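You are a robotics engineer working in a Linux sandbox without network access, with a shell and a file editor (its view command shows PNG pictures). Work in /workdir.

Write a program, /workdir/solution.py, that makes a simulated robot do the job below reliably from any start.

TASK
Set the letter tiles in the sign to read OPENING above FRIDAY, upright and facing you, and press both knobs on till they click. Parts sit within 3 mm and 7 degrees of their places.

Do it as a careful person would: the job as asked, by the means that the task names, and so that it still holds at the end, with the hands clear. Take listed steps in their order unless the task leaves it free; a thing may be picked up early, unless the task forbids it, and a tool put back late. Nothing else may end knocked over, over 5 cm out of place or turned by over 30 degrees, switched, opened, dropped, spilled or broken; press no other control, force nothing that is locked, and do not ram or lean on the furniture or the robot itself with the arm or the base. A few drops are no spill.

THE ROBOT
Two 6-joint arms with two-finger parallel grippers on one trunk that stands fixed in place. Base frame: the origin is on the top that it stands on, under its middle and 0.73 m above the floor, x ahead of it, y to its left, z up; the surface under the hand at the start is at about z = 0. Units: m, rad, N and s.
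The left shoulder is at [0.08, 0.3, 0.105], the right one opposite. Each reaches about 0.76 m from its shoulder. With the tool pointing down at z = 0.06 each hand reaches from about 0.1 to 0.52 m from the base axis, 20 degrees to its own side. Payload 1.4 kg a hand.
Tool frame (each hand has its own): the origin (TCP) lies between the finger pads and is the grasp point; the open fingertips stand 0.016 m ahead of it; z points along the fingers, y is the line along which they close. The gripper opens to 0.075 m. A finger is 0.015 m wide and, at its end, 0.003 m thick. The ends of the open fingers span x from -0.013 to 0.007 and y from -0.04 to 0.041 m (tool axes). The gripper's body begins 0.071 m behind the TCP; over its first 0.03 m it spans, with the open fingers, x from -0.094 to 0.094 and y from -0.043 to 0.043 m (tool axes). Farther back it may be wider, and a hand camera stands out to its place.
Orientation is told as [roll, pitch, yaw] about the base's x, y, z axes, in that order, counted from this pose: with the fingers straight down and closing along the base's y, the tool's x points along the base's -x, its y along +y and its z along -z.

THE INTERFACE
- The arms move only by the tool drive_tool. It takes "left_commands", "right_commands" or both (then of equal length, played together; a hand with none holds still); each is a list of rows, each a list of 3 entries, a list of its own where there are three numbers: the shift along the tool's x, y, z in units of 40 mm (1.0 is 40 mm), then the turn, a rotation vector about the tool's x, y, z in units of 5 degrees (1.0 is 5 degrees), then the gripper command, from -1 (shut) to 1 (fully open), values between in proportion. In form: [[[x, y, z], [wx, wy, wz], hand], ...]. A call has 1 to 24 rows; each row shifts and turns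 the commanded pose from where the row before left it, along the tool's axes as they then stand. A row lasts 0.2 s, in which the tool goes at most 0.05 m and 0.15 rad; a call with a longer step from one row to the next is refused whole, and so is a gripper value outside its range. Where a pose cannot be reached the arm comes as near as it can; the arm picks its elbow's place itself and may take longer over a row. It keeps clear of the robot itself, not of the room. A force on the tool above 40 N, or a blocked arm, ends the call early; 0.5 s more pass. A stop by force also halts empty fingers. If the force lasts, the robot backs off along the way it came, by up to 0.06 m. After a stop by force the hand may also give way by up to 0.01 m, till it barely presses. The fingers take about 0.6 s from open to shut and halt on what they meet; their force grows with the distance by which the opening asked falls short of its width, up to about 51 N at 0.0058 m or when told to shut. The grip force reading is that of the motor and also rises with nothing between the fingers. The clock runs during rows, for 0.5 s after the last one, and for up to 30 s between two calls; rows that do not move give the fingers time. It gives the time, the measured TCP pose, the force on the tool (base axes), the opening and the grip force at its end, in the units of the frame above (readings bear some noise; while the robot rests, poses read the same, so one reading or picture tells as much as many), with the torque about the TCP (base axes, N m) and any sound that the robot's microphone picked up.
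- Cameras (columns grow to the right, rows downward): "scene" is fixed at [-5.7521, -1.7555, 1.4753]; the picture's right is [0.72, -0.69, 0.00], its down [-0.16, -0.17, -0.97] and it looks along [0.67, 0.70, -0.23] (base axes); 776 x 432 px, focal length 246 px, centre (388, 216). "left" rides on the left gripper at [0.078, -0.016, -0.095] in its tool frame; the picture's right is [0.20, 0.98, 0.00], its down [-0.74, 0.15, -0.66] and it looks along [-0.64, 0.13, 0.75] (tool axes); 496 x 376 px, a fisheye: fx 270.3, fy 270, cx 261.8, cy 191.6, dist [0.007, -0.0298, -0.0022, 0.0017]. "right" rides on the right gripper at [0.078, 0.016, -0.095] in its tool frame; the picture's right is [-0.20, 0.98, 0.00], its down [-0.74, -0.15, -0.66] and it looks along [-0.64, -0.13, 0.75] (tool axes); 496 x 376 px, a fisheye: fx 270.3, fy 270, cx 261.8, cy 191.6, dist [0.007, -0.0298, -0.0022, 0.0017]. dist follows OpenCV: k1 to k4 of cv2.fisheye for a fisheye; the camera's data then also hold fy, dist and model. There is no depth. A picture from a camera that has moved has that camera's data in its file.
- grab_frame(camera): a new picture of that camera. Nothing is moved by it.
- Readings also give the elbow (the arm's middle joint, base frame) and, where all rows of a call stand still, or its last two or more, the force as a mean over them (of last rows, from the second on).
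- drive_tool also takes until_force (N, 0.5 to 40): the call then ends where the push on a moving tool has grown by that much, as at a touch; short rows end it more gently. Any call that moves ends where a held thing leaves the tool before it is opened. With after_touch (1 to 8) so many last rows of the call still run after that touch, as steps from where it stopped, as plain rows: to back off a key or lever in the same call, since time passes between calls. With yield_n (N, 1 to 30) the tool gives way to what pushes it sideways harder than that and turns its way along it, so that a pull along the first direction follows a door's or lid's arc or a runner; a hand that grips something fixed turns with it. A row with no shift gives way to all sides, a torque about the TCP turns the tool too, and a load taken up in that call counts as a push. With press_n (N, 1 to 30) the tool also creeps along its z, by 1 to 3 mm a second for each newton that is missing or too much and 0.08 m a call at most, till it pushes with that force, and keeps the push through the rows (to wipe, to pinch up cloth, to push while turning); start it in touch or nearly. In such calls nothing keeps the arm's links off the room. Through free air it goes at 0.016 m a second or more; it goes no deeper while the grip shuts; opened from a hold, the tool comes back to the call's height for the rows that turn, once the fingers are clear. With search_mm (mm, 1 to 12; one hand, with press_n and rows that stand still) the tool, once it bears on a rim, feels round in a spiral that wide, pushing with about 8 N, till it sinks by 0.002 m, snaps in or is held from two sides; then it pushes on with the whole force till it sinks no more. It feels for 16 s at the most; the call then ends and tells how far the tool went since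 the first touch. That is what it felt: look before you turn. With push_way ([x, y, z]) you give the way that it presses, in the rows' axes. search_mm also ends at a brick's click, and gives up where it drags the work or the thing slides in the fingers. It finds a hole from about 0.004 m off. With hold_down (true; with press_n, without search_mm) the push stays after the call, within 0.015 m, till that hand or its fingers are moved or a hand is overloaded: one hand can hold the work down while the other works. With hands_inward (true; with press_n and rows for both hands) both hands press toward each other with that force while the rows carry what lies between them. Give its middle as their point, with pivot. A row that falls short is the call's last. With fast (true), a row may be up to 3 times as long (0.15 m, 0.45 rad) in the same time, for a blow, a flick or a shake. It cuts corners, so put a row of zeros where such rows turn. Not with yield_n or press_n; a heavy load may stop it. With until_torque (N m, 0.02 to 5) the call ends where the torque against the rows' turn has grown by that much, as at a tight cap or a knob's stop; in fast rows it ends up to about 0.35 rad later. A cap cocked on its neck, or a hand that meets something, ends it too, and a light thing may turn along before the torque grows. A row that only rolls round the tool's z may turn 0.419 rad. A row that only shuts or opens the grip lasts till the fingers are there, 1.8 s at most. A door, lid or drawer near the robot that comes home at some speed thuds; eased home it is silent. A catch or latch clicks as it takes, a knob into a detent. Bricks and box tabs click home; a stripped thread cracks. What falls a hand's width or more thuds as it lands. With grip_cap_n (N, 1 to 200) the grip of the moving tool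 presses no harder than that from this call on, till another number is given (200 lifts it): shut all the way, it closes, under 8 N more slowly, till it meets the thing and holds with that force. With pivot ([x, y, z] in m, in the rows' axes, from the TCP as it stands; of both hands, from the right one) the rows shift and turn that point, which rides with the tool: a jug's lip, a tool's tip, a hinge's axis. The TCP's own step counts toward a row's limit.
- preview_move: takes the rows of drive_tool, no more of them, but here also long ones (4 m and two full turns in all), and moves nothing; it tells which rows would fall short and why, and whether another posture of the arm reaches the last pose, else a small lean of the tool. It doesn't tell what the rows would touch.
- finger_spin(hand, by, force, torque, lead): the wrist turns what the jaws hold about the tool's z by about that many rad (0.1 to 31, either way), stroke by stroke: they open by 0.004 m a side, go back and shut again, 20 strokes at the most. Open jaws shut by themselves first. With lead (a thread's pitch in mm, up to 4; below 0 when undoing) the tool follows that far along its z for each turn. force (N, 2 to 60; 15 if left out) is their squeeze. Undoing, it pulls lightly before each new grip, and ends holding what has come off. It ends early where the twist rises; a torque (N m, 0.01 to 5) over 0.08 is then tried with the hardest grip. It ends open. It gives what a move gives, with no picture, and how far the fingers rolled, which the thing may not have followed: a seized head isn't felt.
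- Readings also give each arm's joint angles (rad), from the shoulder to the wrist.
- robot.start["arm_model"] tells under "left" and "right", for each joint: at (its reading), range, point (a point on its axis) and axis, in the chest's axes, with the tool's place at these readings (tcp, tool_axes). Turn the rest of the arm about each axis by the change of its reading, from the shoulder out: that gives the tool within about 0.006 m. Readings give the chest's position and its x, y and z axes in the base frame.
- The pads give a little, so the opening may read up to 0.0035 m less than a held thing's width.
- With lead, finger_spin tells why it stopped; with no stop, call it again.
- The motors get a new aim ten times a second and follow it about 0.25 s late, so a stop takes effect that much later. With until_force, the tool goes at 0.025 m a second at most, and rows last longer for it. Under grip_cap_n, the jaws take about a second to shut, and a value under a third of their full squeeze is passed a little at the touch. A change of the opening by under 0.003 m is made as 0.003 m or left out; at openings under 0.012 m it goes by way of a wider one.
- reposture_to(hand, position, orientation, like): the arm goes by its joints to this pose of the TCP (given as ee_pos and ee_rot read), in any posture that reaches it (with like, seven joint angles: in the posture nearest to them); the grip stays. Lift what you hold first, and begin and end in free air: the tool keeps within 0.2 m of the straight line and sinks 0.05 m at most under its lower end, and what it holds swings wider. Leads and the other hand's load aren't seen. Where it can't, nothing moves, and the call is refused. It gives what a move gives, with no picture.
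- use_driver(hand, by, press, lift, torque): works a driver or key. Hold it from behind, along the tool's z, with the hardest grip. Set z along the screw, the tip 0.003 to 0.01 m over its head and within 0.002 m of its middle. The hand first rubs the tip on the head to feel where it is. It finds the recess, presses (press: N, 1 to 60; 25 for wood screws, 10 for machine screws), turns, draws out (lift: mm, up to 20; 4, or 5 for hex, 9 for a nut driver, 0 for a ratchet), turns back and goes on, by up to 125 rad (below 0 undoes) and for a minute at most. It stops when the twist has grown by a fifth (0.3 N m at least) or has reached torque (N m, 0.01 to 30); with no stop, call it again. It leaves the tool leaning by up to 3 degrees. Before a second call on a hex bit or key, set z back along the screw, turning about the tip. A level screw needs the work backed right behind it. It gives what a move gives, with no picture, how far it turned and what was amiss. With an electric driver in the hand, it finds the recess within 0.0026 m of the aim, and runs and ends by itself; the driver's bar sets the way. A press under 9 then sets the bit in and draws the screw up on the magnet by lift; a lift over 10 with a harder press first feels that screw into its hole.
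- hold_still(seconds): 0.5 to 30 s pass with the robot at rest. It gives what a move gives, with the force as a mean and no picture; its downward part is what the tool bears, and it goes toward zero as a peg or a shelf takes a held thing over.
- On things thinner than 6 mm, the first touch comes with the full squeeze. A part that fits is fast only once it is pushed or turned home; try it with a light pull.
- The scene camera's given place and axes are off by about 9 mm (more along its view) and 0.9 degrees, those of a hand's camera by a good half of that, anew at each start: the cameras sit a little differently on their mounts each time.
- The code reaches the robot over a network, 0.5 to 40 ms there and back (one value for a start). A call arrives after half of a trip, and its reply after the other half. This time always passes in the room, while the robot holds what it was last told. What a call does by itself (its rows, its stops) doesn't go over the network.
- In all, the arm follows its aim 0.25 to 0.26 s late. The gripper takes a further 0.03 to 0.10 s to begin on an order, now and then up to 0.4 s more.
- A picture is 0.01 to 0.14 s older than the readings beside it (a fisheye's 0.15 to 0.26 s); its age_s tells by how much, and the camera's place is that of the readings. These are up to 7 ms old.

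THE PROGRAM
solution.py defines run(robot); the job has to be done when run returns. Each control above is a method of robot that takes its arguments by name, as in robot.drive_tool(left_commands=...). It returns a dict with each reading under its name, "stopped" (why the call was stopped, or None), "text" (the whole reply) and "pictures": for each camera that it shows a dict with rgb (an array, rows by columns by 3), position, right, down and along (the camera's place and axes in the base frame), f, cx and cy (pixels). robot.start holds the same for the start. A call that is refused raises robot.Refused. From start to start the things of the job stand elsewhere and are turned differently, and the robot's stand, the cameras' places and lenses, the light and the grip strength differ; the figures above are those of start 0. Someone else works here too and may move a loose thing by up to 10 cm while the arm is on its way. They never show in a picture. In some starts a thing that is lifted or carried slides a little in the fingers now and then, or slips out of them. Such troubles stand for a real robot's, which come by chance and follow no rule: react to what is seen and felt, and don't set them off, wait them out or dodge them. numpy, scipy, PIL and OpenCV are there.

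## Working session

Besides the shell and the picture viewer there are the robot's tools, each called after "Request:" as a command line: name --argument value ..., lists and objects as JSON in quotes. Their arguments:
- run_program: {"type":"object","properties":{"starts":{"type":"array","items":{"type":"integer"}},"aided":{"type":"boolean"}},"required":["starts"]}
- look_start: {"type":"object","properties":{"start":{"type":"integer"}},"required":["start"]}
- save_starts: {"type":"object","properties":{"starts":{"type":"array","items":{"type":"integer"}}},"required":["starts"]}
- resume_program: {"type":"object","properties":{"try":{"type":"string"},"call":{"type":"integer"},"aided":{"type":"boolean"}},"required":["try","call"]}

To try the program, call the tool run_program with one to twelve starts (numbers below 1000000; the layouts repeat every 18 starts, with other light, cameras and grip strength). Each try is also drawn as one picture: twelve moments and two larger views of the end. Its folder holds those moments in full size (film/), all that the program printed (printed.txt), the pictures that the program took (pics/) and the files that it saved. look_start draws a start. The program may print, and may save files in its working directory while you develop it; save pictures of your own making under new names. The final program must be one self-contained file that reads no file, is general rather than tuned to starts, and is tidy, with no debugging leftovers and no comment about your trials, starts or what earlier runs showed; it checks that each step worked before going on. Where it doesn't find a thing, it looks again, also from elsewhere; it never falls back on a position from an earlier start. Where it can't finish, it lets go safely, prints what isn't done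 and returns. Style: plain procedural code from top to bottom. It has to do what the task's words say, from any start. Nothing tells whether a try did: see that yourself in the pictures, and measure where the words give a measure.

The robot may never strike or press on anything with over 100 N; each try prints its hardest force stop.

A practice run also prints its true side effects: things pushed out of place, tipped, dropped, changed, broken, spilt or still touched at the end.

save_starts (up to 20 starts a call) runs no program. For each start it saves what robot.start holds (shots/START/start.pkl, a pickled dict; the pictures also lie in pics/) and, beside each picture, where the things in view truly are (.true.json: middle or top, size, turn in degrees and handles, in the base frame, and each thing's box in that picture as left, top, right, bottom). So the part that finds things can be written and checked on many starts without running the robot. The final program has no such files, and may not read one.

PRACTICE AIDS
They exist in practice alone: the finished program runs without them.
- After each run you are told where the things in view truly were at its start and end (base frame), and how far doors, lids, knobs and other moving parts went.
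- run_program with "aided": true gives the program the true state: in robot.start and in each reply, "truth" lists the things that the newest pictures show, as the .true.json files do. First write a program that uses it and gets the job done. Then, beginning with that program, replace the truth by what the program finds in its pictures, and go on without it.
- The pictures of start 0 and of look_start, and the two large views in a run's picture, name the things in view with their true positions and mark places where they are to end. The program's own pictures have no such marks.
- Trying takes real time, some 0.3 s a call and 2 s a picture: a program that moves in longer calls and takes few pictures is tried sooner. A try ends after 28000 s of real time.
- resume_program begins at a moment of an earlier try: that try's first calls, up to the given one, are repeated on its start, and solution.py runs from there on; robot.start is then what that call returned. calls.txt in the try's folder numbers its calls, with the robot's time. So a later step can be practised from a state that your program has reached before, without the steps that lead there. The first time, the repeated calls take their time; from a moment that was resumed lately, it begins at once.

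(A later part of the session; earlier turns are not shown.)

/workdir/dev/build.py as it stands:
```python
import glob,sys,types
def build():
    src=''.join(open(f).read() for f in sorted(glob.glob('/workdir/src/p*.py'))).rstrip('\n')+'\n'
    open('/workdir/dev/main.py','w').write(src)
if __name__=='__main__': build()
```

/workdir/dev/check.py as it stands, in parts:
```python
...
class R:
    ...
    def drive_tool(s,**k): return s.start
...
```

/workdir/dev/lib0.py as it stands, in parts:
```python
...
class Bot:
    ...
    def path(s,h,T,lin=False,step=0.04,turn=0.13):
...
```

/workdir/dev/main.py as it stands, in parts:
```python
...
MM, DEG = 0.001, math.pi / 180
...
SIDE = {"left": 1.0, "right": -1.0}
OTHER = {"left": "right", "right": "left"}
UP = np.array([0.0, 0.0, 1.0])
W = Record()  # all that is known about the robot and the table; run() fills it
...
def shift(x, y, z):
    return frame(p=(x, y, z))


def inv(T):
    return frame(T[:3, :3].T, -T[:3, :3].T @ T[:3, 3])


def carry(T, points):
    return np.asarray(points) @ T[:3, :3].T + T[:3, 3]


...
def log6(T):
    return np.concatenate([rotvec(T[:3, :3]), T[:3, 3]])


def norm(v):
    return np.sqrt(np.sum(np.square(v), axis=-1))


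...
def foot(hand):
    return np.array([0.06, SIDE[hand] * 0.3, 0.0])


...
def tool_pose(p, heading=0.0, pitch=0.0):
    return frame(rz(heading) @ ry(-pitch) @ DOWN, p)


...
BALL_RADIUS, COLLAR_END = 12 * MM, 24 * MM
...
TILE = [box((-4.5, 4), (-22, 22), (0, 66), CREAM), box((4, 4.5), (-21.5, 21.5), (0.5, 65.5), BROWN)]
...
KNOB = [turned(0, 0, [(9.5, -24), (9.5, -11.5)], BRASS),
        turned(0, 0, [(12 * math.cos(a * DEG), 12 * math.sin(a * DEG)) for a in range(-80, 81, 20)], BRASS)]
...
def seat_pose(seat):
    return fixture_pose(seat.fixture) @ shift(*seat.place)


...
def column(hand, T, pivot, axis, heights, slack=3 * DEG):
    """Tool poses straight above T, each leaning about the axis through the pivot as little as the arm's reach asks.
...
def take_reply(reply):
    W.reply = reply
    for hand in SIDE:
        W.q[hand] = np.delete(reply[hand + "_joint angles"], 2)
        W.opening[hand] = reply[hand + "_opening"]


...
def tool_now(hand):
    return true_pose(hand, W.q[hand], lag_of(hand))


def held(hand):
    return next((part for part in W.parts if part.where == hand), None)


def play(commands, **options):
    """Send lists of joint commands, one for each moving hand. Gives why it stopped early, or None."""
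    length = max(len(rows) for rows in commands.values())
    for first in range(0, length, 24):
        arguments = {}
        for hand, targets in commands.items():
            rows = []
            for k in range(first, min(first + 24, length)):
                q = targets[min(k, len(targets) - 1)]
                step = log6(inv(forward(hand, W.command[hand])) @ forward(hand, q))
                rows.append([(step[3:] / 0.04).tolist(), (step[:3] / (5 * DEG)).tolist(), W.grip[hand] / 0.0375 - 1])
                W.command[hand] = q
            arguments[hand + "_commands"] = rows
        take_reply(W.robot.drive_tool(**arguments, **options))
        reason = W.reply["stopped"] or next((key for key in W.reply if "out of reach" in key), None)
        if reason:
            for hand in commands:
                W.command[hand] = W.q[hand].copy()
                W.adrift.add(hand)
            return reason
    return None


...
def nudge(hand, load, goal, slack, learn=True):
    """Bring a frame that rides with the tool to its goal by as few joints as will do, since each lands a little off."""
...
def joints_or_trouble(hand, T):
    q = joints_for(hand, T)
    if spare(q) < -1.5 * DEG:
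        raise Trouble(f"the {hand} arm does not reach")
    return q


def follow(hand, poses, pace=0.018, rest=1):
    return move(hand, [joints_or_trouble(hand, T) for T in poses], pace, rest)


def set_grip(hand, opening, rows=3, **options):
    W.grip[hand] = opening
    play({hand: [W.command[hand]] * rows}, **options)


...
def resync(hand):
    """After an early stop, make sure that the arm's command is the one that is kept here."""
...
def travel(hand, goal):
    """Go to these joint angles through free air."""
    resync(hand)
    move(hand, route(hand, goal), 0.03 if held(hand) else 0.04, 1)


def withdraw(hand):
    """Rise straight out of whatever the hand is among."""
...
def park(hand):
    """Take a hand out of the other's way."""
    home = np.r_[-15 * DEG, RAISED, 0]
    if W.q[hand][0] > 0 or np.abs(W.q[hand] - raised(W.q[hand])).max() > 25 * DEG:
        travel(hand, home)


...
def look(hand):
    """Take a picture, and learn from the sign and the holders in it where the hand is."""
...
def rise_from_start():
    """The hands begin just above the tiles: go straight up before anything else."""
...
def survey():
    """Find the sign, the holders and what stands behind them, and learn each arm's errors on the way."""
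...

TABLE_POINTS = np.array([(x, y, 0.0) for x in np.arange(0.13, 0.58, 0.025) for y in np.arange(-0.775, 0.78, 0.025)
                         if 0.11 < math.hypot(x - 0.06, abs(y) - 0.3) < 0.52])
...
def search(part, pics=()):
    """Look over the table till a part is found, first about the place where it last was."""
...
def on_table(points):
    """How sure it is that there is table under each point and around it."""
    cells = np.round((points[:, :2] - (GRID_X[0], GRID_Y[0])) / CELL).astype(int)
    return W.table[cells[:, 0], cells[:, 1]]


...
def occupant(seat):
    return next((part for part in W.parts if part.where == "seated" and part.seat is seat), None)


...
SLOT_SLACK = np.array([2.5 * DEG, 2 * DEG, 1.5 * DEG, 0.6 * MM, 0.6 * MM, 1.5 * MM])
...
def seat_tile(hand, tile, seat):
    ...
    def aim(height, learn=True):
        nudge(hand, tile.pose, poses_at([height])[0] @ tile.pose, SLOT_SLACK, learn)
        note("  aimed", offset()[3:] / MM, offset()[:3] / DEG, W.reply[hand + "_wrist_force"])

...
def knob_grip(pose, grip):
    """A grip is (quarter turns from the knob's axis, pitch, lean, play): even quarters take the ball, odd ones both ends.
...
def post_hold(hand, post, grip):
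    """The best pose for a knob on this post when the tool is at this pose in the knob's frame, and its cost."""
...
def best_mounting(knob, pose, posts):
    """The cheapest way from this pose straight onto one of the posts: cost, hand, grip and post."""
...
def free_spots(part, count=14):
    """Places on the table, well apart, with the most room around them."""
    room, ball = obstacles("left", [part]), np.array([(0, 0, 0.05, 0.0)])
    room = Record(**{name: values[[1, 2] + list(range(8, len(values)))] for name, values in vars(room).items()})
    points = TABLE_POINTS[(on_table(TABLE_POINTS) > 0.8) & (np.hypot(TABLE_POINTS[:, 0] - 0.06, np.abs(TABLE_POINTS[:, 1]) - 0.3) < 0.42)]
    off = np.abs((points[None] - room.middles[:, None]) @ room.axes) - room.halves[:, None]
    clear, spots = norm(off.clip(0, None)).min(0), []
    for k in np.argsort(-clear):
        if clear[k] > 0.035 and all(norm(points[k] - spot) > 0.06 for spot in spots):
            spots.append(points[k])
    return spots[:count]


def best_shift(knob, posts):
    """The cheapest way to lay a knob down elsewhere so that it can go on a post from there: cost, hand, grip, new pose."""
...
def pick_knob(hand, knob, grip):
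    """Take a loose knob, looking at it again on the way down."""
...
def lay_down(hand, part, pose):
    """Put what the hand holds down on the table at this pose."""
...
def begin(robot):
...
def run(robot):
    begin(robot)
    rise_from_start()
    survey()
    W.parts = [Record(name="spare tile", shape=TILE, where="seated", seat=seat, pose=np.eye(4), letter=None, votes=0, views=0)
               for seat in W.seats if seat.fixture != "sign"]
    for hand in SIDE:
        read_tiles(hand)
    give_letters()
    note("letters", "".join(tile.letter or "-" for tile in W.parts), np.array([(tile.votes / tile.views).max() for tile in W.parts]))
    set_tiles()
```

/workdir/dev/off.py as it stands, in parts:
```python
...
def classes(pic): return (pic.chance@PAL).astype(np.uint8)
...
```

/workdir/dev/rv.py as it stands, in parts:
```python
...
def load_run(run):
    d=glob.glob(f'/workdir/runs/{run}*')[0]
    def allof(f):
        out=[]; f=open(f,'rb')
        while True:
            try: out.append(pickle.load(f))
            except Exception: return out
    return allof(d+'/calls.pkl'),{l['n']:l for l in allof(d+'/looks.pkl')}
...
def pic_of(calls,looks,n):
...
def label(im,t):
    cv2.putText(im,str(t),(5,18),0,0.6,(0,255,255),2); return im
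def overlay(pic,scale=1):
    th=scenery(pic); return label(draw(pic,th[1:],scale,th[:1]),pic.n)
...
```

```bash
cd /workdir; cat > dev/exp1.py <<'E'
import main
from main import *
def truth(tag):
    main.note('TRUTH',tag,str([(t['centre'],t['yaw'],t['tilt']) for t in W.robot.truth or [] if 'knob' in t['name']]))
def said(tag,hand):
    r=W.reply; main.note(tag,r[hand+'_wrist_force'],'|',r['text'].replace('\n',' / ')[:900])
def raw(hand,rows,**k):
    take_reply(W.robot.drive_tool(**{hand+'_commands':[[[0,0,0],[0,0,0],W.grip[hand]/0.0375-1]]*rows},**k)); W.adrift.add(hand)
def mount(hand,knob,post,variant):
    note=main.note
    cost,K=post_hold(hand,post,inv(knob.pose)); turn=inv(seat_pose(post))@K
    def goal(h): return seat_pose(post)@shift(0,0,h)@turn
    def offset():
        P=tool_now(hand)@knob.pose; P=inv(seat_pose(post))@P
        return np.r_[P[:2,2]/DEG,(carry(P,(0,0,-COLLAR_END))+COLLAR_END*UP)/MM]
    def check(tag):
        pic=main.look(hand); note(tag,offset(),'held',log6(inv(knob.gripped)@knob.pose)[:3]/DEG,knob.pose[:3,3]/MM,pic.held.good,pic.held.support,'sign',pic.fits['sign'].good,pic.fits['sign'].count); truth(tag)
    def aim(h,learn=True):
        tip=shift(0,0,-COLLAR_END)
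        nudge(hand,knob.pose@tip,goal(h)@tip,np.array([2*DEG,2*DEG,10*DEG,.6*MM,.6*MM,1.5*MM]),learn); note('  aimed',h/MM,offset(),W.reply[hand+'_wrist_force'])
    park(OTHER[hand]); travel(hand,joints_or_trouble(hand,goal(0.034)@inv(knob.pose))); check('above')
    follow(hand,[goal(0.018)@inv(knob.pose)]); check('near')
    for _ in range(4):
        if norm(offset()[2:4])<0.9 and offset()[4]<18: break
        aim(0.016)
    check('aligned')
    for h in (0.008,0.002,-0.004):
        aim(h,False)
    check('down')
    if variant=='A':
        for n in (6,12,20,30):
            way=(tool_now(hand)[:3,:3].T@-UP).tolist()
            raw(hand,8,press_n=n,push_way=way,**(dict(search_mm=5) if offset()[4]>10.5 else {})); said(f'press {n}',hand); note(offset())
            check('pressed')
            if 'click' in W.reply['text'].lower(): break
        resync(hand)
    T=tool_now(hand); knob.where,knob.seat,knob.pose='seated',post,np.eye(4)
    set_grip(hand,0.04); main.look(hand); truth('open')
    follow(hand,column(hand,T,T[:3,3],T[:3,1],[0.012,0.03,0.045],0)); main.look(hand); truth('left')
    if variant=='B':
        hand=min(SIDE,key=lambda h:norm(foot(h)-seat_pose(post)[:3,3])); park(OTHER[hand]); W.grip[hand]=0.008
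        def press_pose(h):
            p=seat_pose(post)[:3,3]; return tool_pose(p+(0.0113+0.016+h)*UP,math.atan2(*(p-foot(hand))[1::-1]))
        travel(hand,joints_or_trouble(hand,press_pose(0.03))); main.look(hand)
        follow(hand,[press_pose(0.014)]); main.look(hand)
        for _ in range(2): nudge(hand,np.eye(4),press_pose(0.012),SLOT_SLACK)
        for h in (0.004,-0.002):
            nudge(hand,np.eye(4),press_pose(h),SLOT_SLACK,False); note('tips',(inv(press_pose(0))@tool_now(hand))[:3,3]/MM,W.reply[hand+'_wrist_force'])
        for n in (6,12,20,30):
            raw(hand,8,press_n=n); said(f'press {n}',hand); note('tips',(inv(press_pose(0))@tool_now(hand))[:3,3]/MM); main.look(hand); truth('pressed')
            if 'click' in W.reply['text'].lower(): break
        withdraw(hand); main.look(hand); truth('end')
def job(robot):
    note=main.note
    begin(robot); rise_from_start(); pics=survey()
    W.parts=[Record(name="spare tile",shape=TILE,where="seated",seat=seat,pose=np.eye(4),letter=None) for seat in W.seats if seat.fixture!="sign"]
    knobs=[Record(name=f'knob {k}',shape=KNOB,where='lost',pose=shift(0.3,0,0)) for k in (1,2)]; W.parts+=knobs
    for k in knobs: search(k,pics)
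    for knob,variant in zip(knobs,'AB'):
        for _ in range(5):
            try:
                posts=[p for p in W.posts if not occupant(p)]
                if knob.where=='lost': search(knob)
                cost,hand,grip,post=best_mounting(knob,knob.pose,posts)
                if cost<1:
                    note('MOUNT',knob.name,hand,str(grip),post.name,variant); pick_knob(hand,knob,grip); truth('picked'); mount(hand,knob,post,variant); break
                cost,hand,grip,pose=best_shift(knob,posts); note('SHIFT',knob.name,cost,hand,str(grip),pose[:3,3]/MM)
                pick_knob(hand,knob,grip); truth('picked'); lay_down(hand,knob,pose@inv(knob_grip(pose,grip)[0].copy()@np.eye(4))@knob_grip(pose,grip)[0]); truth('laid')
            except Trouble as t:
                note('TROUBLE',t); truth('trouble')
                if held(hand): return
                withdraw(hand)
E
cat > solution.py <<'E'
import sys; sys.path.insert(0,'/workdir/dev')
import harness, exp1
def run(robot): harness.run(robot, exp1.job)
E
python3 - <<'E'
p='/workdir/src/p7t_loose.py'; s=open(p).read()
s=s.replace("np.arange(0.13, 0.58, 0.025)","np.arange(0.125, 0.58, 0.025)")
open(p,'w').write(s)
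p='/workdir/src/p9k_knobs.py'; s=open(p).read()
s=s.replace("points = TABLE_POINTS[(on_table(TABLE_POINTS) > 0.8) &","points = TABLE_POINTS[(on_table(TABLE_POINTS) > 0.8) & (TABLE_POINTS[:, 0] > 0.17) &")
open(p,'w').write(s)
E
python3 dev/build.py
```

```text
(no output)
```

Request:
run_program --starts '[54,63,67,70]' --aided true

```text
start 54: the program ran to its end; ended at 149 s after 82 calls; force stops 0; side effects: none; picture: runs/015_start54/film.png
truly, at the start (base frame, m): letter d tile middle [0.288, 0.147, 0.073], turned -115.0 degrees; letter n tile middle [0.265, 0.099, 0.073], turned -115.0 degrees; letter a tile middle [0.241, 0.05, 0.073], turned -115.0 degrees; letter i tile middle [0.218, 0.001, 0.073], turned -115.0 degrees; letter r tile middle [0.224, 0.177, 0.045], turned -115.0 degrees; letter g tile middle [0.201, 0.129, 0.045], turned -115.0 degrees; letter o tile middle [0.178, 0.08, 0.045], turned -115.0 degrees; letter y tile middle [0.438, -0.493, 0.073], turned -117.0 degrees; letter p tile middle [0.413, -0.541, 0.073], turned -117.0 degrees; letter i tile middle [0.364, -0.638, 0.073], turned -117.0 degrees; letter e tile middle [0.351, -0.509, 0.045], turned -117.0 degrees; letter f tile middle [0.326, -0.558, 0.045], turned -117.0 degrees; letter n tile middle [0.302, -0.606, 0.045], turned -117.0 degrees; sign knob middle [0.464, 0.139, 0.012], turned -102.0 degrees; sign knob middle [0.225, -0.204, 0.012], turned -161.0 degrees; tile holder middle [0.221, 0.089, 0.026], turned -115.0 degrees
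truly, at the end (base frame, m): letter d tile middle [0.288, 0.147, 0.073], turned -115.0 degrees; letter n tile middle [0.265, 0.099, 0.073], turned -115.0 degrees; letter a tile middle [0.241, 0.05, 0.073], turned -115.0 degrees; letter i tile middle [0.218, 0.001, 0.073], turned -115.0 degrees; letter r tile middle [0.224, 0.177, 0.045], turned -115.0 degrees; letter g tile middle [0.201, 0.129, 0.045], turned -115.0 degrees; letter o tile middle [0.178, 0.08, 0.045], turned -115.0 degrees; letter y tile middle [0.438, -0.493, 0.073], turned -117.0 degrees; letter p tile middle [0.413, -0.541, 0.073], turned -117.0 degrees; letter i tile middle [0.364, -0.638, 0.073], turned -117.0 degrees; letter e tile middle [0.351, -0.509, 0.045], turned -117.0 degrees; letter f tile middle [0.326, -0.558, 0.045], turned -117.0 degrees; letter n tile middle [0.302, -0.606, 0.045], turned -117.0 degrees; sign knob middle [0.464, 0.139, 0.012], turned -102.0 degrees; sign knob middle [0.225, -0.204, 0.012], turned -161.0 degrees; sign drawing middle [0.642, 0.112, 0.133], turned -87.0 degrees
calls 82 real 341 cpu 35

start 63: the program ran to its end; ended at 112 s after 64 calls; force stops 0; side effects: none; picture: runs/015_start63/film.png
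truly, at the start (base frame, m): letter d tile middle [0.407, 0.202, 0.073], turned -108.0 degrees; letter n tile middle [0.39, 0.151, 0.073], turned -108.0 degrees; letter a tile middle [0.374, 0.099, 0.073], turned -108.0 degrees; letter i tile middle [0.357, 0.048, 0.073], turned -108.0 degrees; letter r tile middle [0.341, 0.224, 0.045], turned -108.0 degrees; letter g tile middle [0.324, 0.172, 0.045], turned -108.0 degrees; letter o tile middle [0.307, 0.121, 0.045], turned -108.0 degrees; letter y tile middle [0.394, -0.501, 0.073], turned -119.0 degrees; letter p tile middle [0.367, -0.548, 0.073], turned -119.0 degrees; letter i tile middle [0.315, -0.642, 0.073], turned -119.0 degrees; letter e tile middle [0.306, -0.514, 0.045], turned -119.0 degrees; letter f tile middle [0.28, -0.561, 0.045], turned -119.0 degrees; sign knob middle [0.377, -0.319, 0.012], turned 20.0 degrees; tile holder middle [0.349, 0.136, 0.026], turned -108.0 degrees; sign drawing middle [0.584, 0.084, 0.133], turned -89.0 degrees; tile holder middle [0.324, -0.554, 0.026], turned -119.0 degrees
truly, at the end (base frame, m): letter n tile middle [0.39, 0.151, 0.073], turned -108.0 degrees; letter a tile middle [0.374, 0.099, 0.073], turned -108.0 degrees; letter i tile middle [0.357, 0.048, 0.073], turned -108.0 degrees; letter o tile middle [0.307, 0.121, 0.045], turned -108.0 degrees; letter y tile middle [0.394, -0.501, 0.073], turned -119.0 degrees; letter p tile middle [0.367, -0.548, 0.073], turned -119.0 degrees; letter e tile middle [0.306, -0.514, 0.045], turned -119.0 degrees; letter f tile middle [0.28, -0.561, 0.045], turned -119.0 degrees; letter n tile middle [0.254, -0.608, 0.045], turned -119.0 degrees; sign knob middle [0.224, -0.115, 0.012], turned 44.0 degrees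; sign knob middle [0.377, -0.319, 0.012], turned 20.0 degrees; tile holder middle [0.324, -0.554, 0.026], turned -119.0 degrees; letter carton middle [0.65, -0.6, 0.04], turned -84.0 degrees; tile holder middle [0.349, 0.136, 0.026], turned -108.0 degrees; sign drawing middle [0.584, 0.084, 0.133], turned -89.0 degrees
Traceback (most recent call last):
  File "/workdir/dev/harness.py", line 42, in install
    try: (job or main.run)(robot)
         ~~~~~~~~~~~~~~~~~^^^^^^^
  File "/workdir/dev/exp1.py", line 58, in job
    for k in knobs: search(k,pics)
                    ~~~~~~^^^^^^^^
  File "/workdir/dev/main.py", line 1366, in search
    raise Trouble(f"{part.name} is not found")
main.Trouble: knob 2 is not found

calls 64 real 254 cpu 21

start 67: the program ran to its end; ended at 168 s after 100 calls; force stops 1, the hardest at 40 N; side effects: none; picture: runs/015_start67/film.png
truly, at the start (base frame, m): letter d tile middle [0.342, 0.227, 0.073], turned -108.0 degrees; letter n tile middle [0.325, 0.176, 0.073], turned -108.0 degrees; letter a tile middle [0.309, 0.125, 0.073], turned -108.0 degrees; letter i tile middle [0.292, 0.073, 0.073], turned -108.0 degrees; letter r tile middle [0.275, 0.249, 0.045], turned -108.0 degrees; letter g tile middle [0.259, 0.197, 0.045], turned -108.0 degrees; letter y tile middle [0.503, -0.467, 0.073], turned -100.0 degrees; letter p tile middle [0.494, -0.52, 0.073], turned -100.0 degrees; letter i tile middle [0.475, -0.627, 0.073], turned -100.0 degrees; letter e tile middle [0.425, -0.508, 0.045], turned -100.0 degrees; letter f tile middle [0.415, -0.561, 0.045], turned -100.0 degrees; letter n tile middle [0.406, -0.614, 0.045], turned -100.0 degrees; sign knob middle [0.311, -0.296, 0.024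], turned -21.0 degrees; tile holder middle [0.284, 0.161, 0.026], turned -108.0 degrees; sign drawing middle [0.538, 0.124, 0.133], turned -90.0 degrees; tile holder middle [0.454, -0.541, 0.026], turned -100.0 degrees
truly, at the end (base frame, m): letter y tile middle [0.503, -0.467, 0.073], turned -100.0 degrees; letter p tile middle [0.494, -0.52, 0.073], turned -100.0 degrees; letter i tile middle [0.475, -0.627, 0.073], turned -100.0 degrees; letter e tile middle [0.425, -0.508, 0.045], turned -100.0 degrees; letter f tile middle [0.415, -0.561, 0.045], turned -100.0 degrees; letter n tile middle [0.406, -0.614, 0.045], turned -100.0 degrees; sign knob middle [0.311, -0.295, 0.024], turned -8.0 degrees; tile holder middle [0.454, -0.541, 0.026], turned -100.0 degrees; letter s tile middle [0.484, -0.573, 0.073], turned -100.0 degrees; tile holder middle [0.284, 0.161, 0.026], turned -108.0 degrees
calls 100 real 416 cpu 39

start 70: the program ran to its end; ended at 184 s after 97 calls; force stops 0; side effects: none; picture: runs/015_start70/film.png
truly, at the start (base frame, m): letter d tile middle [0.402, 0.428, 0.073], turned -82.0 degrees; letter n tile middle [0.409, 0.374, 0.073], turned -82.0 degrees; letter a tile middle [0.417, 0.321, 0.073], turned -82.0 degrees; letter i tile middle [0.424, 0.268, 0.073], turned -82.0 degrees; letter r tile middle [0.333, 0.418, 0.045], turned -82.0 degrees; letter g tile middle [0.34, 0.365, 0.045], turned -82.0 degrees; letter o tile middle [0.347, 0.311, 0.045], turned -82.0 degrees; letter y tile middle [0.509, -0.196, 0.073], turned -126.0 degrees; letter p tile middle [0.477, -0.24, 0.073], turned -126.0 degrees; letter i tile middle [0.41, -0.325, 0.073], turned -126.0 degrees; letter e tile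 middle [0.421, -0.199, 0.045], turned -126.0 degrees; letter f tile middle [0.389, -0.243, 0.045], turned -126.0 degrees; letter n tile middle [0.358, -0.287, 0.045], turned -126.0 degrees; sign knob middle [0.344, 0.497, 0.012], turned -140.0 degrees; sign knob middle [0.313, 0.008, 0.024], turned -5.0 degrees; letter s tile middle [0.446, -0.284, 0.073], turned -126.0 degrees
truly, at the end (base frame, m): letter d tile middle [0.402, 0.428, 0.073], turned -82.0 degrees; letter n tile middle [0.409, 0.374, 0.073], turned -82.0 degrees; letter a tile middle [0.417, 0.321, 0.073], turned -82.0 degrees; letter i tile middle [0.424, 0.268, 0.073], turned -82.0 degrees; letter r tile middle [0.333, 0.418, 0.045], turned -82.0 degrees; letter g tile middle [0.34, 0.365, 0.045], turned -82.0 degrees; letter o tile middle [0.347, 0.311, 0.045], turned -82.0 degrees; letter y tile middle [0.509, -0.196, 0.073], turned -126.0 degrees; letter p tile middle [0.477, -0.24, 0.073], turned -126.0 degrees; letter i tile middle [0.41, -0.325, 0.073], turned -126.0 degrees; letter e tile middle [0.421, -0.199, 0.045], turned -126.0 degrees; letter f tile middle [0.389, -0.243, 0.045], turned -126.0 degrees; letter n tile middle [0.358, -0.287, 0.045], turned -126.0 degrees; sign knob middle [0.344, 0.497, 0.012], turned -140.0 degrees; sign knob middle [0.195, -0.578, 0.012], turned -58.0 degrees; tile holder middle [0.378, 0.343, 0.026], turned -82.0 degrees
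calls 97 real 437 cpu 33
```

```bash
cd /workdir/runs; for s in 54 63 67 70; do echo == $s; cut -c1-230 015_start$s/log.txt | grep -v nudge | head -60; done
```

```text
== 54
  36 loose knob 1 72 0.60 0.43 0.92 62 1.58 [205.9 -206.1 14.5] [-0.35 0.93 0.10]
  36 loose knob 2 72 0.54 0.36 1.00 42 1.71 [440.1 136.0 15.0] [-0.98 0.16 0.10]
  36 MOUNT knob 1 right (0, -36, 0, 14) the right post A
  38 loose knob 1 9 0.46 0.35 0.81 48 0.78 [206.0 -205.8 24.0] [-0.00 -0.00 1.00]
  38 TROUBLE knob 1 lies otherwise than thought
  38 TRUTH trouble [([0.464, 0.139, 0.012], -102.0, 84), ([0.225, -0.204, 0.012], -161.0, 84)]
  39 MOUNT knob 1 right (0.0, 20, 0, 14) the right post A
  42 loose knob 1 9 0.25 0.18 0.92 96 1.05 [205.3 -203.4 14.1] [-0.27 0.96 0.10]
  42 TROUBLE knob 1 is not where it was
  42 TRUTH trouble [([0.464, 0.139, 0.012], -102.0, 84), ([0.225, -0.204, 0.012], -161.0, 84)]
  43 loose knob 1 0
  45 loose knob 1 9 0.39 0.26 0.99 73 0.60 [206.3 -203.6 12.5] [-0.28 0.95 0.11]
  45 MOUNT knob 1 right (0, -36, -10, 14) the left post A
  47 loose knob 1 9 0.53 0.40 0.83 48 1.02 [204.5 -206.2 23.5] [-0.00 -0.00 1.00]
  47 TROUBLE knob 1 lies otherwise than thought
  47 TRUTH trouble [([0.464, 0.139, 0.012], -102.0, 84), ([0.225, -0.204, 0.012], -161.0, 84)]
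  48 MOUNT knob 1 right (0.0, 20, 0, 14) the right post A
  50 loose knob 1 9 0.22 0.18 0.77 97 1.56 [203.9 -203.6 14.1] [-0.36 0.93 0.10]
  50 TROUBLE knob 1 is not where it was
  50 TRUTH trouble [([0.464, 0.139, 0.012], -102.0, 84), ([0.225, -0.204, 0.012], -161.0, 84)]
  51 loose knob 1 0
  53 loose knob 1 9 0.39 0.27 0.99 73 0.68 [205.9 -203.1 12.9] [-0.29 0.95 0.11]
  53 MOUNT knob 1 right (0, -36, 0, 14) the right post A
  55 loose knob 1 9 0.49 0.37 0.83 48 0.82 [205.7 -205.7 23.6] [-0.00 0.00 1.00]
  55 TROUBLE knob 1 lies otherwise than thought
  55 TRUTH trouble [([0.464, 0.139, 0.012], -102.0, 84), ([0.225, -0.204, 0.012], -161.0, 84)]
  56 SHIFT knob 2 0.27 left (2, 0, 0, 14) [247.2 352.8 12.0]
  59 loose knob 2 9 0.30 0.21 0.95 88 1.46 [442.2 138.1 15.8] [-0.98 0.19 0.09]
  59 TROUBLE knob 2 is not where it was
  59 TRUTH trouble [([0.464, 0.139, 0.012], -102.0, 84), ([0.225, -0.204, 0.012], -161.0, 84)]
  60 loose knob 2 0
  62 loose knob 2 9 0.50 0.34 1.00 36 0.25 [439.3 134.2 24.2] [-0.01 -0.01 1.00]
  62 MOUNT knob 2 left (0.0, 20, 0, 14) the left post B
  64 loose knob 2 18 0.29 0.21 0.91 90 1.85 [438.8 139.2 16.8] [-0.98 0.20 0.09]
  64 TROUBLE knob 2 is not where it was
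  64 TRUTH trouble [([0.464, 0.139, 0.012], -102.0, 84), ([0.225, -0.204, 0.012], -161.0, 84)]
  65 loose knob 2 0
  67 loose knob 2 9 0.48 0.32 0.98 56 0.49 [440.9 135.7 13.5] [-0.97 0.20 0.10]
  67 SHIFT knob 2 0.27 left (2, 0, 0, 14) [250.0 354.0 12.0]
  69 loose knob 2 9 0.34 0.24 0.95 91 2.07 [440.6 137.6 16.8] [-0.98 0.15 0.09]
  71 loose knob 2 18 0.25 0.18 0.93 105 2.31 [439.5 138.9 17.5] [-0.96 0.26 0.10]
  71 TROUBLE knob 2 is not where it was
  71 TRUTH trouble [([0.464, 0.139, 0.012], -102.0, 84), ([0.225, -0.204, 0.012], -161.0, 84)]
  72 loose knob 2 0
  74 loose knob 2 9 0.52 0.35 1.00 37 0.30 [439.2 134.2 24.3] [-0.01 -0.01 1.00]
  74 MOUNT knob 2 left (0.0, 20, 0, 14) the left post B
  76 loose knob 2 18 0.31 0.21 0.97 89 1.65 [439.0 137.0 16.4] [-0.97 0.21 0.09]
  76 TROUBLE knob 2 lies otherwise than thought
  76 TRUTH trouble [([0.464, 0.139, 0.012], -102.0, 84), ([0.225, -0.204, 0.012], -161.0, 84)]
  77 SHIFT knob 2 0.27 left (2, 0, 0, 14) [250.0 354.0 12.0]
  79 loose knob 2 9 0.33 0.23 0.93 91 1.53 [440.0 137.1 16.0] [-0.98 0.20 0.10]
  81 loose knob 2 9 0.27 0.19 0.93 103 1.40 [438.9 138.0 15.6] [-0.97 0.22 0.10]
  81 TROUBLE knob 2 is not where it was
  81 TRUTH trouble [([0.464, 0.139, 0.012], -102.0, 84), ([0.225, -0.204, 0.012], -161.0, 84)]
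== 63
  36 loose knob 1 72 0.64 0.43 1.00 42 2.22 [237.0 -118.3 15.7] [0.66 -0.75 0.10]
  36 loose knob 2 18 0.19 0.19 0.54 39 0.83 [219.5 -806.8 12.0] [-0.90 0.42 0.11]
  38 loose knob 2 0
  40 loose knob 2 0
  43 loose knob 2 0
  46 loose knob 2 0
  48 loose knob 2 0
  50 loose knob 2 0
  52 loose knob 2 0
  54 loose knob 2 0
  56 loose knob 2 0
  59 loose knob 2 0
  62 loose knob 2 0
  64 Traceback (most recent call last):
  File "/workdir/dev/harness.py", line 42, in install
    try: (job or main.run)(robot)
         ~~~~~~~~~~~~~~~~~^^^^^^^
  File "/workdir/dev/exp1.py", line 58, in job
    for k in knobs: search(k,pics)
                    ~~~~~~^^^^^^^^
  File "/workdir/dev/main.py", line 1366, in search
    raise Trouble(f"{part.name} is not found")
main.Trouble: knob 2 is not found

== 67
  36 loose knob 1 72 0.64 0.45 0.93 28 0.49 [389.2 -183.4 10.4] [0.99 0.04 0.10]
  36 loose knob 2 72 0.43 0.32 0.87 69 0.69 [304.6 -300.2 24.2] [-0.33 -0.94 0.10]
  36 SHIFT knob 1 0.08 right (0, 18, 0, 14) [171.0 -700.0 12.0]
  38 loose knob 1 0
  38 TROUBLE knob 1 is not where it was
  38 TRUTH trouble [([0.39, -0.176, 0.012], -141.0, 84), ([0.311, -0.296, 0.024], -21.0, 84)]
  39 loose knob 1 0
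  41 loose knob 1 9 0.57 0.46 0.76 50 1.33 [381.7 -168.1 22.2] [-0.00 -0.00 1.00]
  41 MOUNT knob 1 right (0.0, 20, 0, 14) the left post A
  43 loose knob 1 0
  43 TROUBLE knob 1 is not where it was
  43 TRUTH trouble [([0.311, -0.296, 0.024], -21.0, 84)]
  44 loose knob 1 0
  46 loose knob 1 9 0.51 0.36 0.94 94 0.25 [381.7 -170.7 12.0] [-0.62 0.78 0.11]
  46 SHIFT knob 1 0.05 right (2, -18, 0, 14) [171.0 -700.0 12.0]
  48 loose knob 1 9 0.50 0.33 1.00 96 0.24 [381.3 -169.6 12.5] [-0.62 0.78 0.11]
  50 loose knob 1 9 0.37 0.25 0.98 106 0.21 [381.3 -168.7 13.1] [-0.66 0.75 0.11]
  51 pick knob [0.25 -0.19 -0.26] [3.2 -0.5 0.3]
  52 gripped 24.50
  54 held [2.5 -0.1 -0.3] [-4.1 -0.5 5.8] 0.78 111 0.27 0.28 [-0.0 -3.2 0.5] [-1.9 -0.1 0.9]
  54 TRUTH picked [([0.39, -0.178, 0.066], -141.0, 84), ([0.311, -0.296, 0.024], -21.0, 84)]
  59 laid 7.34
  62 loose knob 1 18 0.39 0.27 0.98 90 1.59 [176.0 -693.6 16.4] [-0.99 0.03 0.10]
  62 TRUTH laid [([0.188, -0.695, 0.012], -90.0, 84), ([0.311, -0.296, 0.024], -21.0, 84)]
  62 MOUNT knob 1 right (0, -36, 0, 14) the left post A
  65 loose knob 1 9 0.44 0.35 0.79 48 1.00 [176.8 -697.2 25.0] [0.00 -0.00 1.00]
  65 TROUBLE knob 1 lies otherwise than thought
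  65 TRUTH trouble [([0.188, -0.695, 0.012], -90.0, 84), ([0.311, -0.296, 0.024], -21.0, 84)]
  66 MOUNT knob 1 right (2.0, 20, 0, 14) the left post A
  68 loose knob 1 9 0.42 0.29 0.98 102 1.41 [176.8 -695.9 15.9] [-1.00 -0.01 0.09]
  68 TROUBLE knob 1 lies otherwise than thought
  68 TRUTH trouble [([0.188, -0.695, 0.012], -90.0, 84)]
  69 SHIFT knob 2 5.29 right (0, 0, 10, 7) [179.0 -525.0 12.0]
  71 loose knob 2 9 0.37 0.27 0.91 95 1.78 [303.1 -299.2 26.4] [-0.44 -0.89 0.10]
  73 loose knob 2 9 0.33 0.26 0.81 91 1.44 [302.9 -298.8 26.2] [-0.39 -0.92 0.10]
  75 pick knob [0.67 -0.13 0.31] [-2.7 -0.7 -13.0]
  76 pick knob [0.54 0.26 -0.22] [-2.4 -1.7 -12.5]
  77 pick knob [0.76 0.19 -0.29] [-2.9 -2.0 -11.7]
  79 gripped 0.00
  80 REPLY stopped in row 1 (right hand): the force on the tool passed its limit at 40 N (the readings are from after the stop); the commanded pose is now the measured one []
  80 TROUBLE knob 2 is not gripped
  80 TRUTH trouble [([0.311, -0.296, 0.024], -21.0, 84)]
  82 SHIFT knob 2 4.15 right (0, 0, 10, 7) [179.0 -525.0 12.0]
  84 loose knob 2 9 0.34 0.25 0.88 94 0.48 [306.0 -299.5 24.9] [-0.14 -0.98 0.10]
  86 loose knob 2 9 0.37 0.27 0.88 66 0.05 [305.4 -291.7 35.4] [0.00 0.00 1.00]
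  86 TROUBLE knob 2 lies otherwise than thought
  86 TRUTH trouble [([0.311, -0.295, 0.024], -8.0, 84)]
  87 SHIFT knob 2 0.02 right (0, 36, 0, 14) [175.0 -525.0 24.0]
  89 loose knob 2 9 0.34 0.29 0.71 66 3.61 [296.2 -297.5 31.8] [0.00 0.00 1.00]
  91 loose knob 2 9 0.38 0.27 0.95 58 2.51 [302.2 -297.9 26.8] [-0.11 -0.99 0.11]
  91 TROUBLE knob 2 lies otherwise than thought
  91 TRUTH trouble [([0.311, -0.295, 0.024], -8.0, 84)]
  92 SHIFT knob 2 0.34 right (1, 36, 0, 14) [172.2 -527.8 12.0]
  94 loose knob 2 9 0.24 0.20 0.73 84 0.46 [305.0 -298.5 25.4] [-0.20 -0.97 0.11]
  94 TROUBLE knob 2 is not where it was
  94 TRUTH trouble [([0.311, -0.295, 0.024], -8.0, 84)]
  95 loose knob 2 0
  97 loose knob 2 9 0.72 0.48 1.00 25 1.75 [304.6 -299.7 25.8] [-0.99 -0.09 0.11]
  97 SHIFT knob 2 0.04 right (2, 36, 0, 14) [177.8 -522.2 12.0]
  99 loose knob 2 9 0.27 0.22 0.80 93 3.12 [302.2 -298.5 27.6] [-0.17 -0.98 0.11]
== 70
  36 loose knob 1 72 0.55 0.37 0.98 43 1.42 [334.4 495.4 14.5] [-0.66 0.74 0.11]
  36 loose knob 2 72 0.48 0.32 0.98 48 0.10 [303.7 -2.2 24.5] [-0.11 -0.99 0.10]
  36 MOUNT knob 1 left (0, -36, 0, 14) the left post A
  39 loose knob 1 9 0.42 0.33 0.79 48 0.61 [336.9 496.8 23.5] [0.00 -0.00 1.00]
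  39 TROUBLE knob 1 lies otherwise than thought
  39 TRUTH trouble [([0.344, 0.497, 0.012], -140.0, 84), ([0.313, 0.008, 0.024], -5.0, 84)]
  40 MOUNT knob 1 left (0.0, 20, 0, 14) the left post A
  42 loose knob 1 9 0.31 0.21 0.95 94 0.56 [333.4 496.6 14.0] [-0.64 0.76 0.10]
  42 TROUBLE knob 1 lies otherwise than thought
  42 TRUTH trouble [([0.344, 0.497, 0.012], -140.0, 84), ([0.313, 0.008, 0.024], -5.0, 84)]
  43 MOUNT knob 1 left (0, -36, 0, 14) the left post A
  45 loose knob 1 9 0.39 0.31 0.79 48 0.62 [336.9 496.7 23.8] [0.00 0.00 1.00]
  45 TROUBLE knob 1 lies otherwise than thought
  45 TRUTH trouble [([0.344, 0.497, 0.012], -140.0, 84), ([0.313, 0.008, 0.024], -5.0, 84)]
  46 MOUNT knob 1 left (0.0, 20, 0, 14) the left post A
  48 loose knob 1 9 0.31 0.21 0.98 93 0.52 [333.9 496.9 13.8] [-0.62 0.78 0.11]
  48 TROUBLE knob 1 lies otherwise than thought
  48 TRUTH trouble [([0.344, 0.497, 0.012], -140.0, 84), ([0.313, 0.008, 0.024], -5.0, 84)]
  49 MOUNT knob 1 left (0, -36, 0, 14) the left post A
  51 loose knob 1 9 0.42 0.32 0.83 48 0.63 [336.5 496.8 23.8] [0.00 0.00 1.00]
  51 TROUBLE knob 1 lies otherwise than thought
  51 TRUTH trouble [([0.344, 0.497, 0.012], -140.0, 84), ([0.313, 0.008, 0.024], -5.0, 84)]
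  52 SHIFT knob 2 0.89 right (3, 0, 10, 14) [175.0 -421.0 12.0]
  56 loose knob 2 0
  56 TROUBLE knob 2 is not where it was
  56 TRUTH trouble [([0.344, 0.497, 0.012], -140.0, 84), ([0.305, -0.021, 0.024], -5.0, 84)]
  57 loose knob 2 0
  60 loose knob 2 9 0.27 0.22 0.79 43 0.87 [297.4 -34.0 24.3] [0.43 -0.90 0.10]
  63 loose knob 2 0
  66 loose knob 2 9 0.40 0.30 0.85 66 0.42 [296.9 -33.0 22.7] [-0.10 -0.99 0.11]
  66 SHIFT knob 2 0.45 right (1, 36, 0, 14) [172.2 -577.8 12.0]
  68 loose knob 2 9 0.37 0.29 0.76 68 0.76 [295.4 -33.9 26.0] [-0.10 -0.99 0.11]
  70 loose knob 2 9 0.31 0.23 0.85 61 0.89 [300.0 -33.0 24.2] [0.14 -0.99 0.10]
  71 pick knob [0.34 0.22 -0.44] [0.2 -2.2 -0.9]
  72 pick knob [0.34 0.22 -0.44] [0.3 -2.1 -0.7]
  73 pick knob [0.34 0.22 -0.44] [0.3 -2.1 -0.7]
  75 gripped 36.70
  77 held [0.00 0.00 0.00] [3.5 -5.8 2.6] 0.57 60 0.17 0.22 [-0.4 1.7 -1.8] [-0.6 -7.1 0.5]
  77 TRUTH picked [([0.344, 0.497, 0.012], -140.0, 84), ([0.302, -0.025, 0.078], -5.0, 83)]
  82 laid 2.79
  85 loose knob 2 9 0.29 0.25 0.71 100 2.26 [174.9 -583.1 13.5] [-0.83 -0.55 0.10]
  85 TRUTH laid [([0.344, 0.497, 0.012], -140.0, 84), ([0.195, -0.578, 0.012], -58.0, 84)]
  85 loose knob 2 0
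  87 loose knob 2 9 0.47 0.39 0.71 55 0.48 [176.8 -585.1 26.3] [0.00 0.00 1.00]
  87 MOUNT knob 2 right (0.0, 20, 0, 14) the right post B
  89 loose knob 2 9 0.46 0.31 1.00 88 0.83 [175.9 -588.5 14.6] [-0.84 -0.53 0.11]
  89 TROUBLE knob 2 lies otherwise than thought
  89 TRUTH trouble [([0.344, 0.497, 0.012], -140.0, 84), ([0.195, -0.578, 0.012], -58.0, 84)]
  90 MOUNT knob 2 right (0, -36, 0, 14) the left post B
  93 loose knob 2 9 0.51 0.39 0.81 48 1.00 [179.0 -588.1 26.2] [0.00 -0.00 1.00]
  93 TROUBLE knob 2 lies otherwise than thought
  93 TRUTH trouble [([0.344, 0.497, 0.012], -140.0, 84), ([0.195, -0.578, 0.012], -58.0, 84)]
  94 MOUNT knob 2 right (0.0, 20, 0, 14) the right post B
  96 loose knob 2 9 0.47 0.32 1.00 87 2.96 [175.6 -588.6 15.7] [-0.84 -0.53 0.10]
  96 TROUBLE knob 2 lies otherwise than thought
  96 TRUTH trouble [([0.344, 0.497, 0.012], -140.0, 84), ([0.195, -0.578, 0.012], -58.0, 84)]
```

```bash
cd /workdir/dev; cat > t25.py <<'E'
from rv import *
ims=[]
for run,n in eval(sys.argv[1]):
    calls,looks=load_run(run); pic=pic_of(calls,looks,n)
    ims.append(label((255*(pic.image[...,::-1]/255.)**0.8).astype(np.uint8),n)); ims.append(classes(pic) if len(sys.argv)<3 else overlay(pic))
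cv2.imwrite('/tmp/v.png',np.vstack([np.hstack(ims[i:i+4]) for i in range(0,len(ims),4)]))
E
python3 t25.py "[('015_start54',38),('015_start54',71),('015_start67',38),('015_start67',54),('015_start70',56),('015_start70',70)]"
```

```text
(no output)
```

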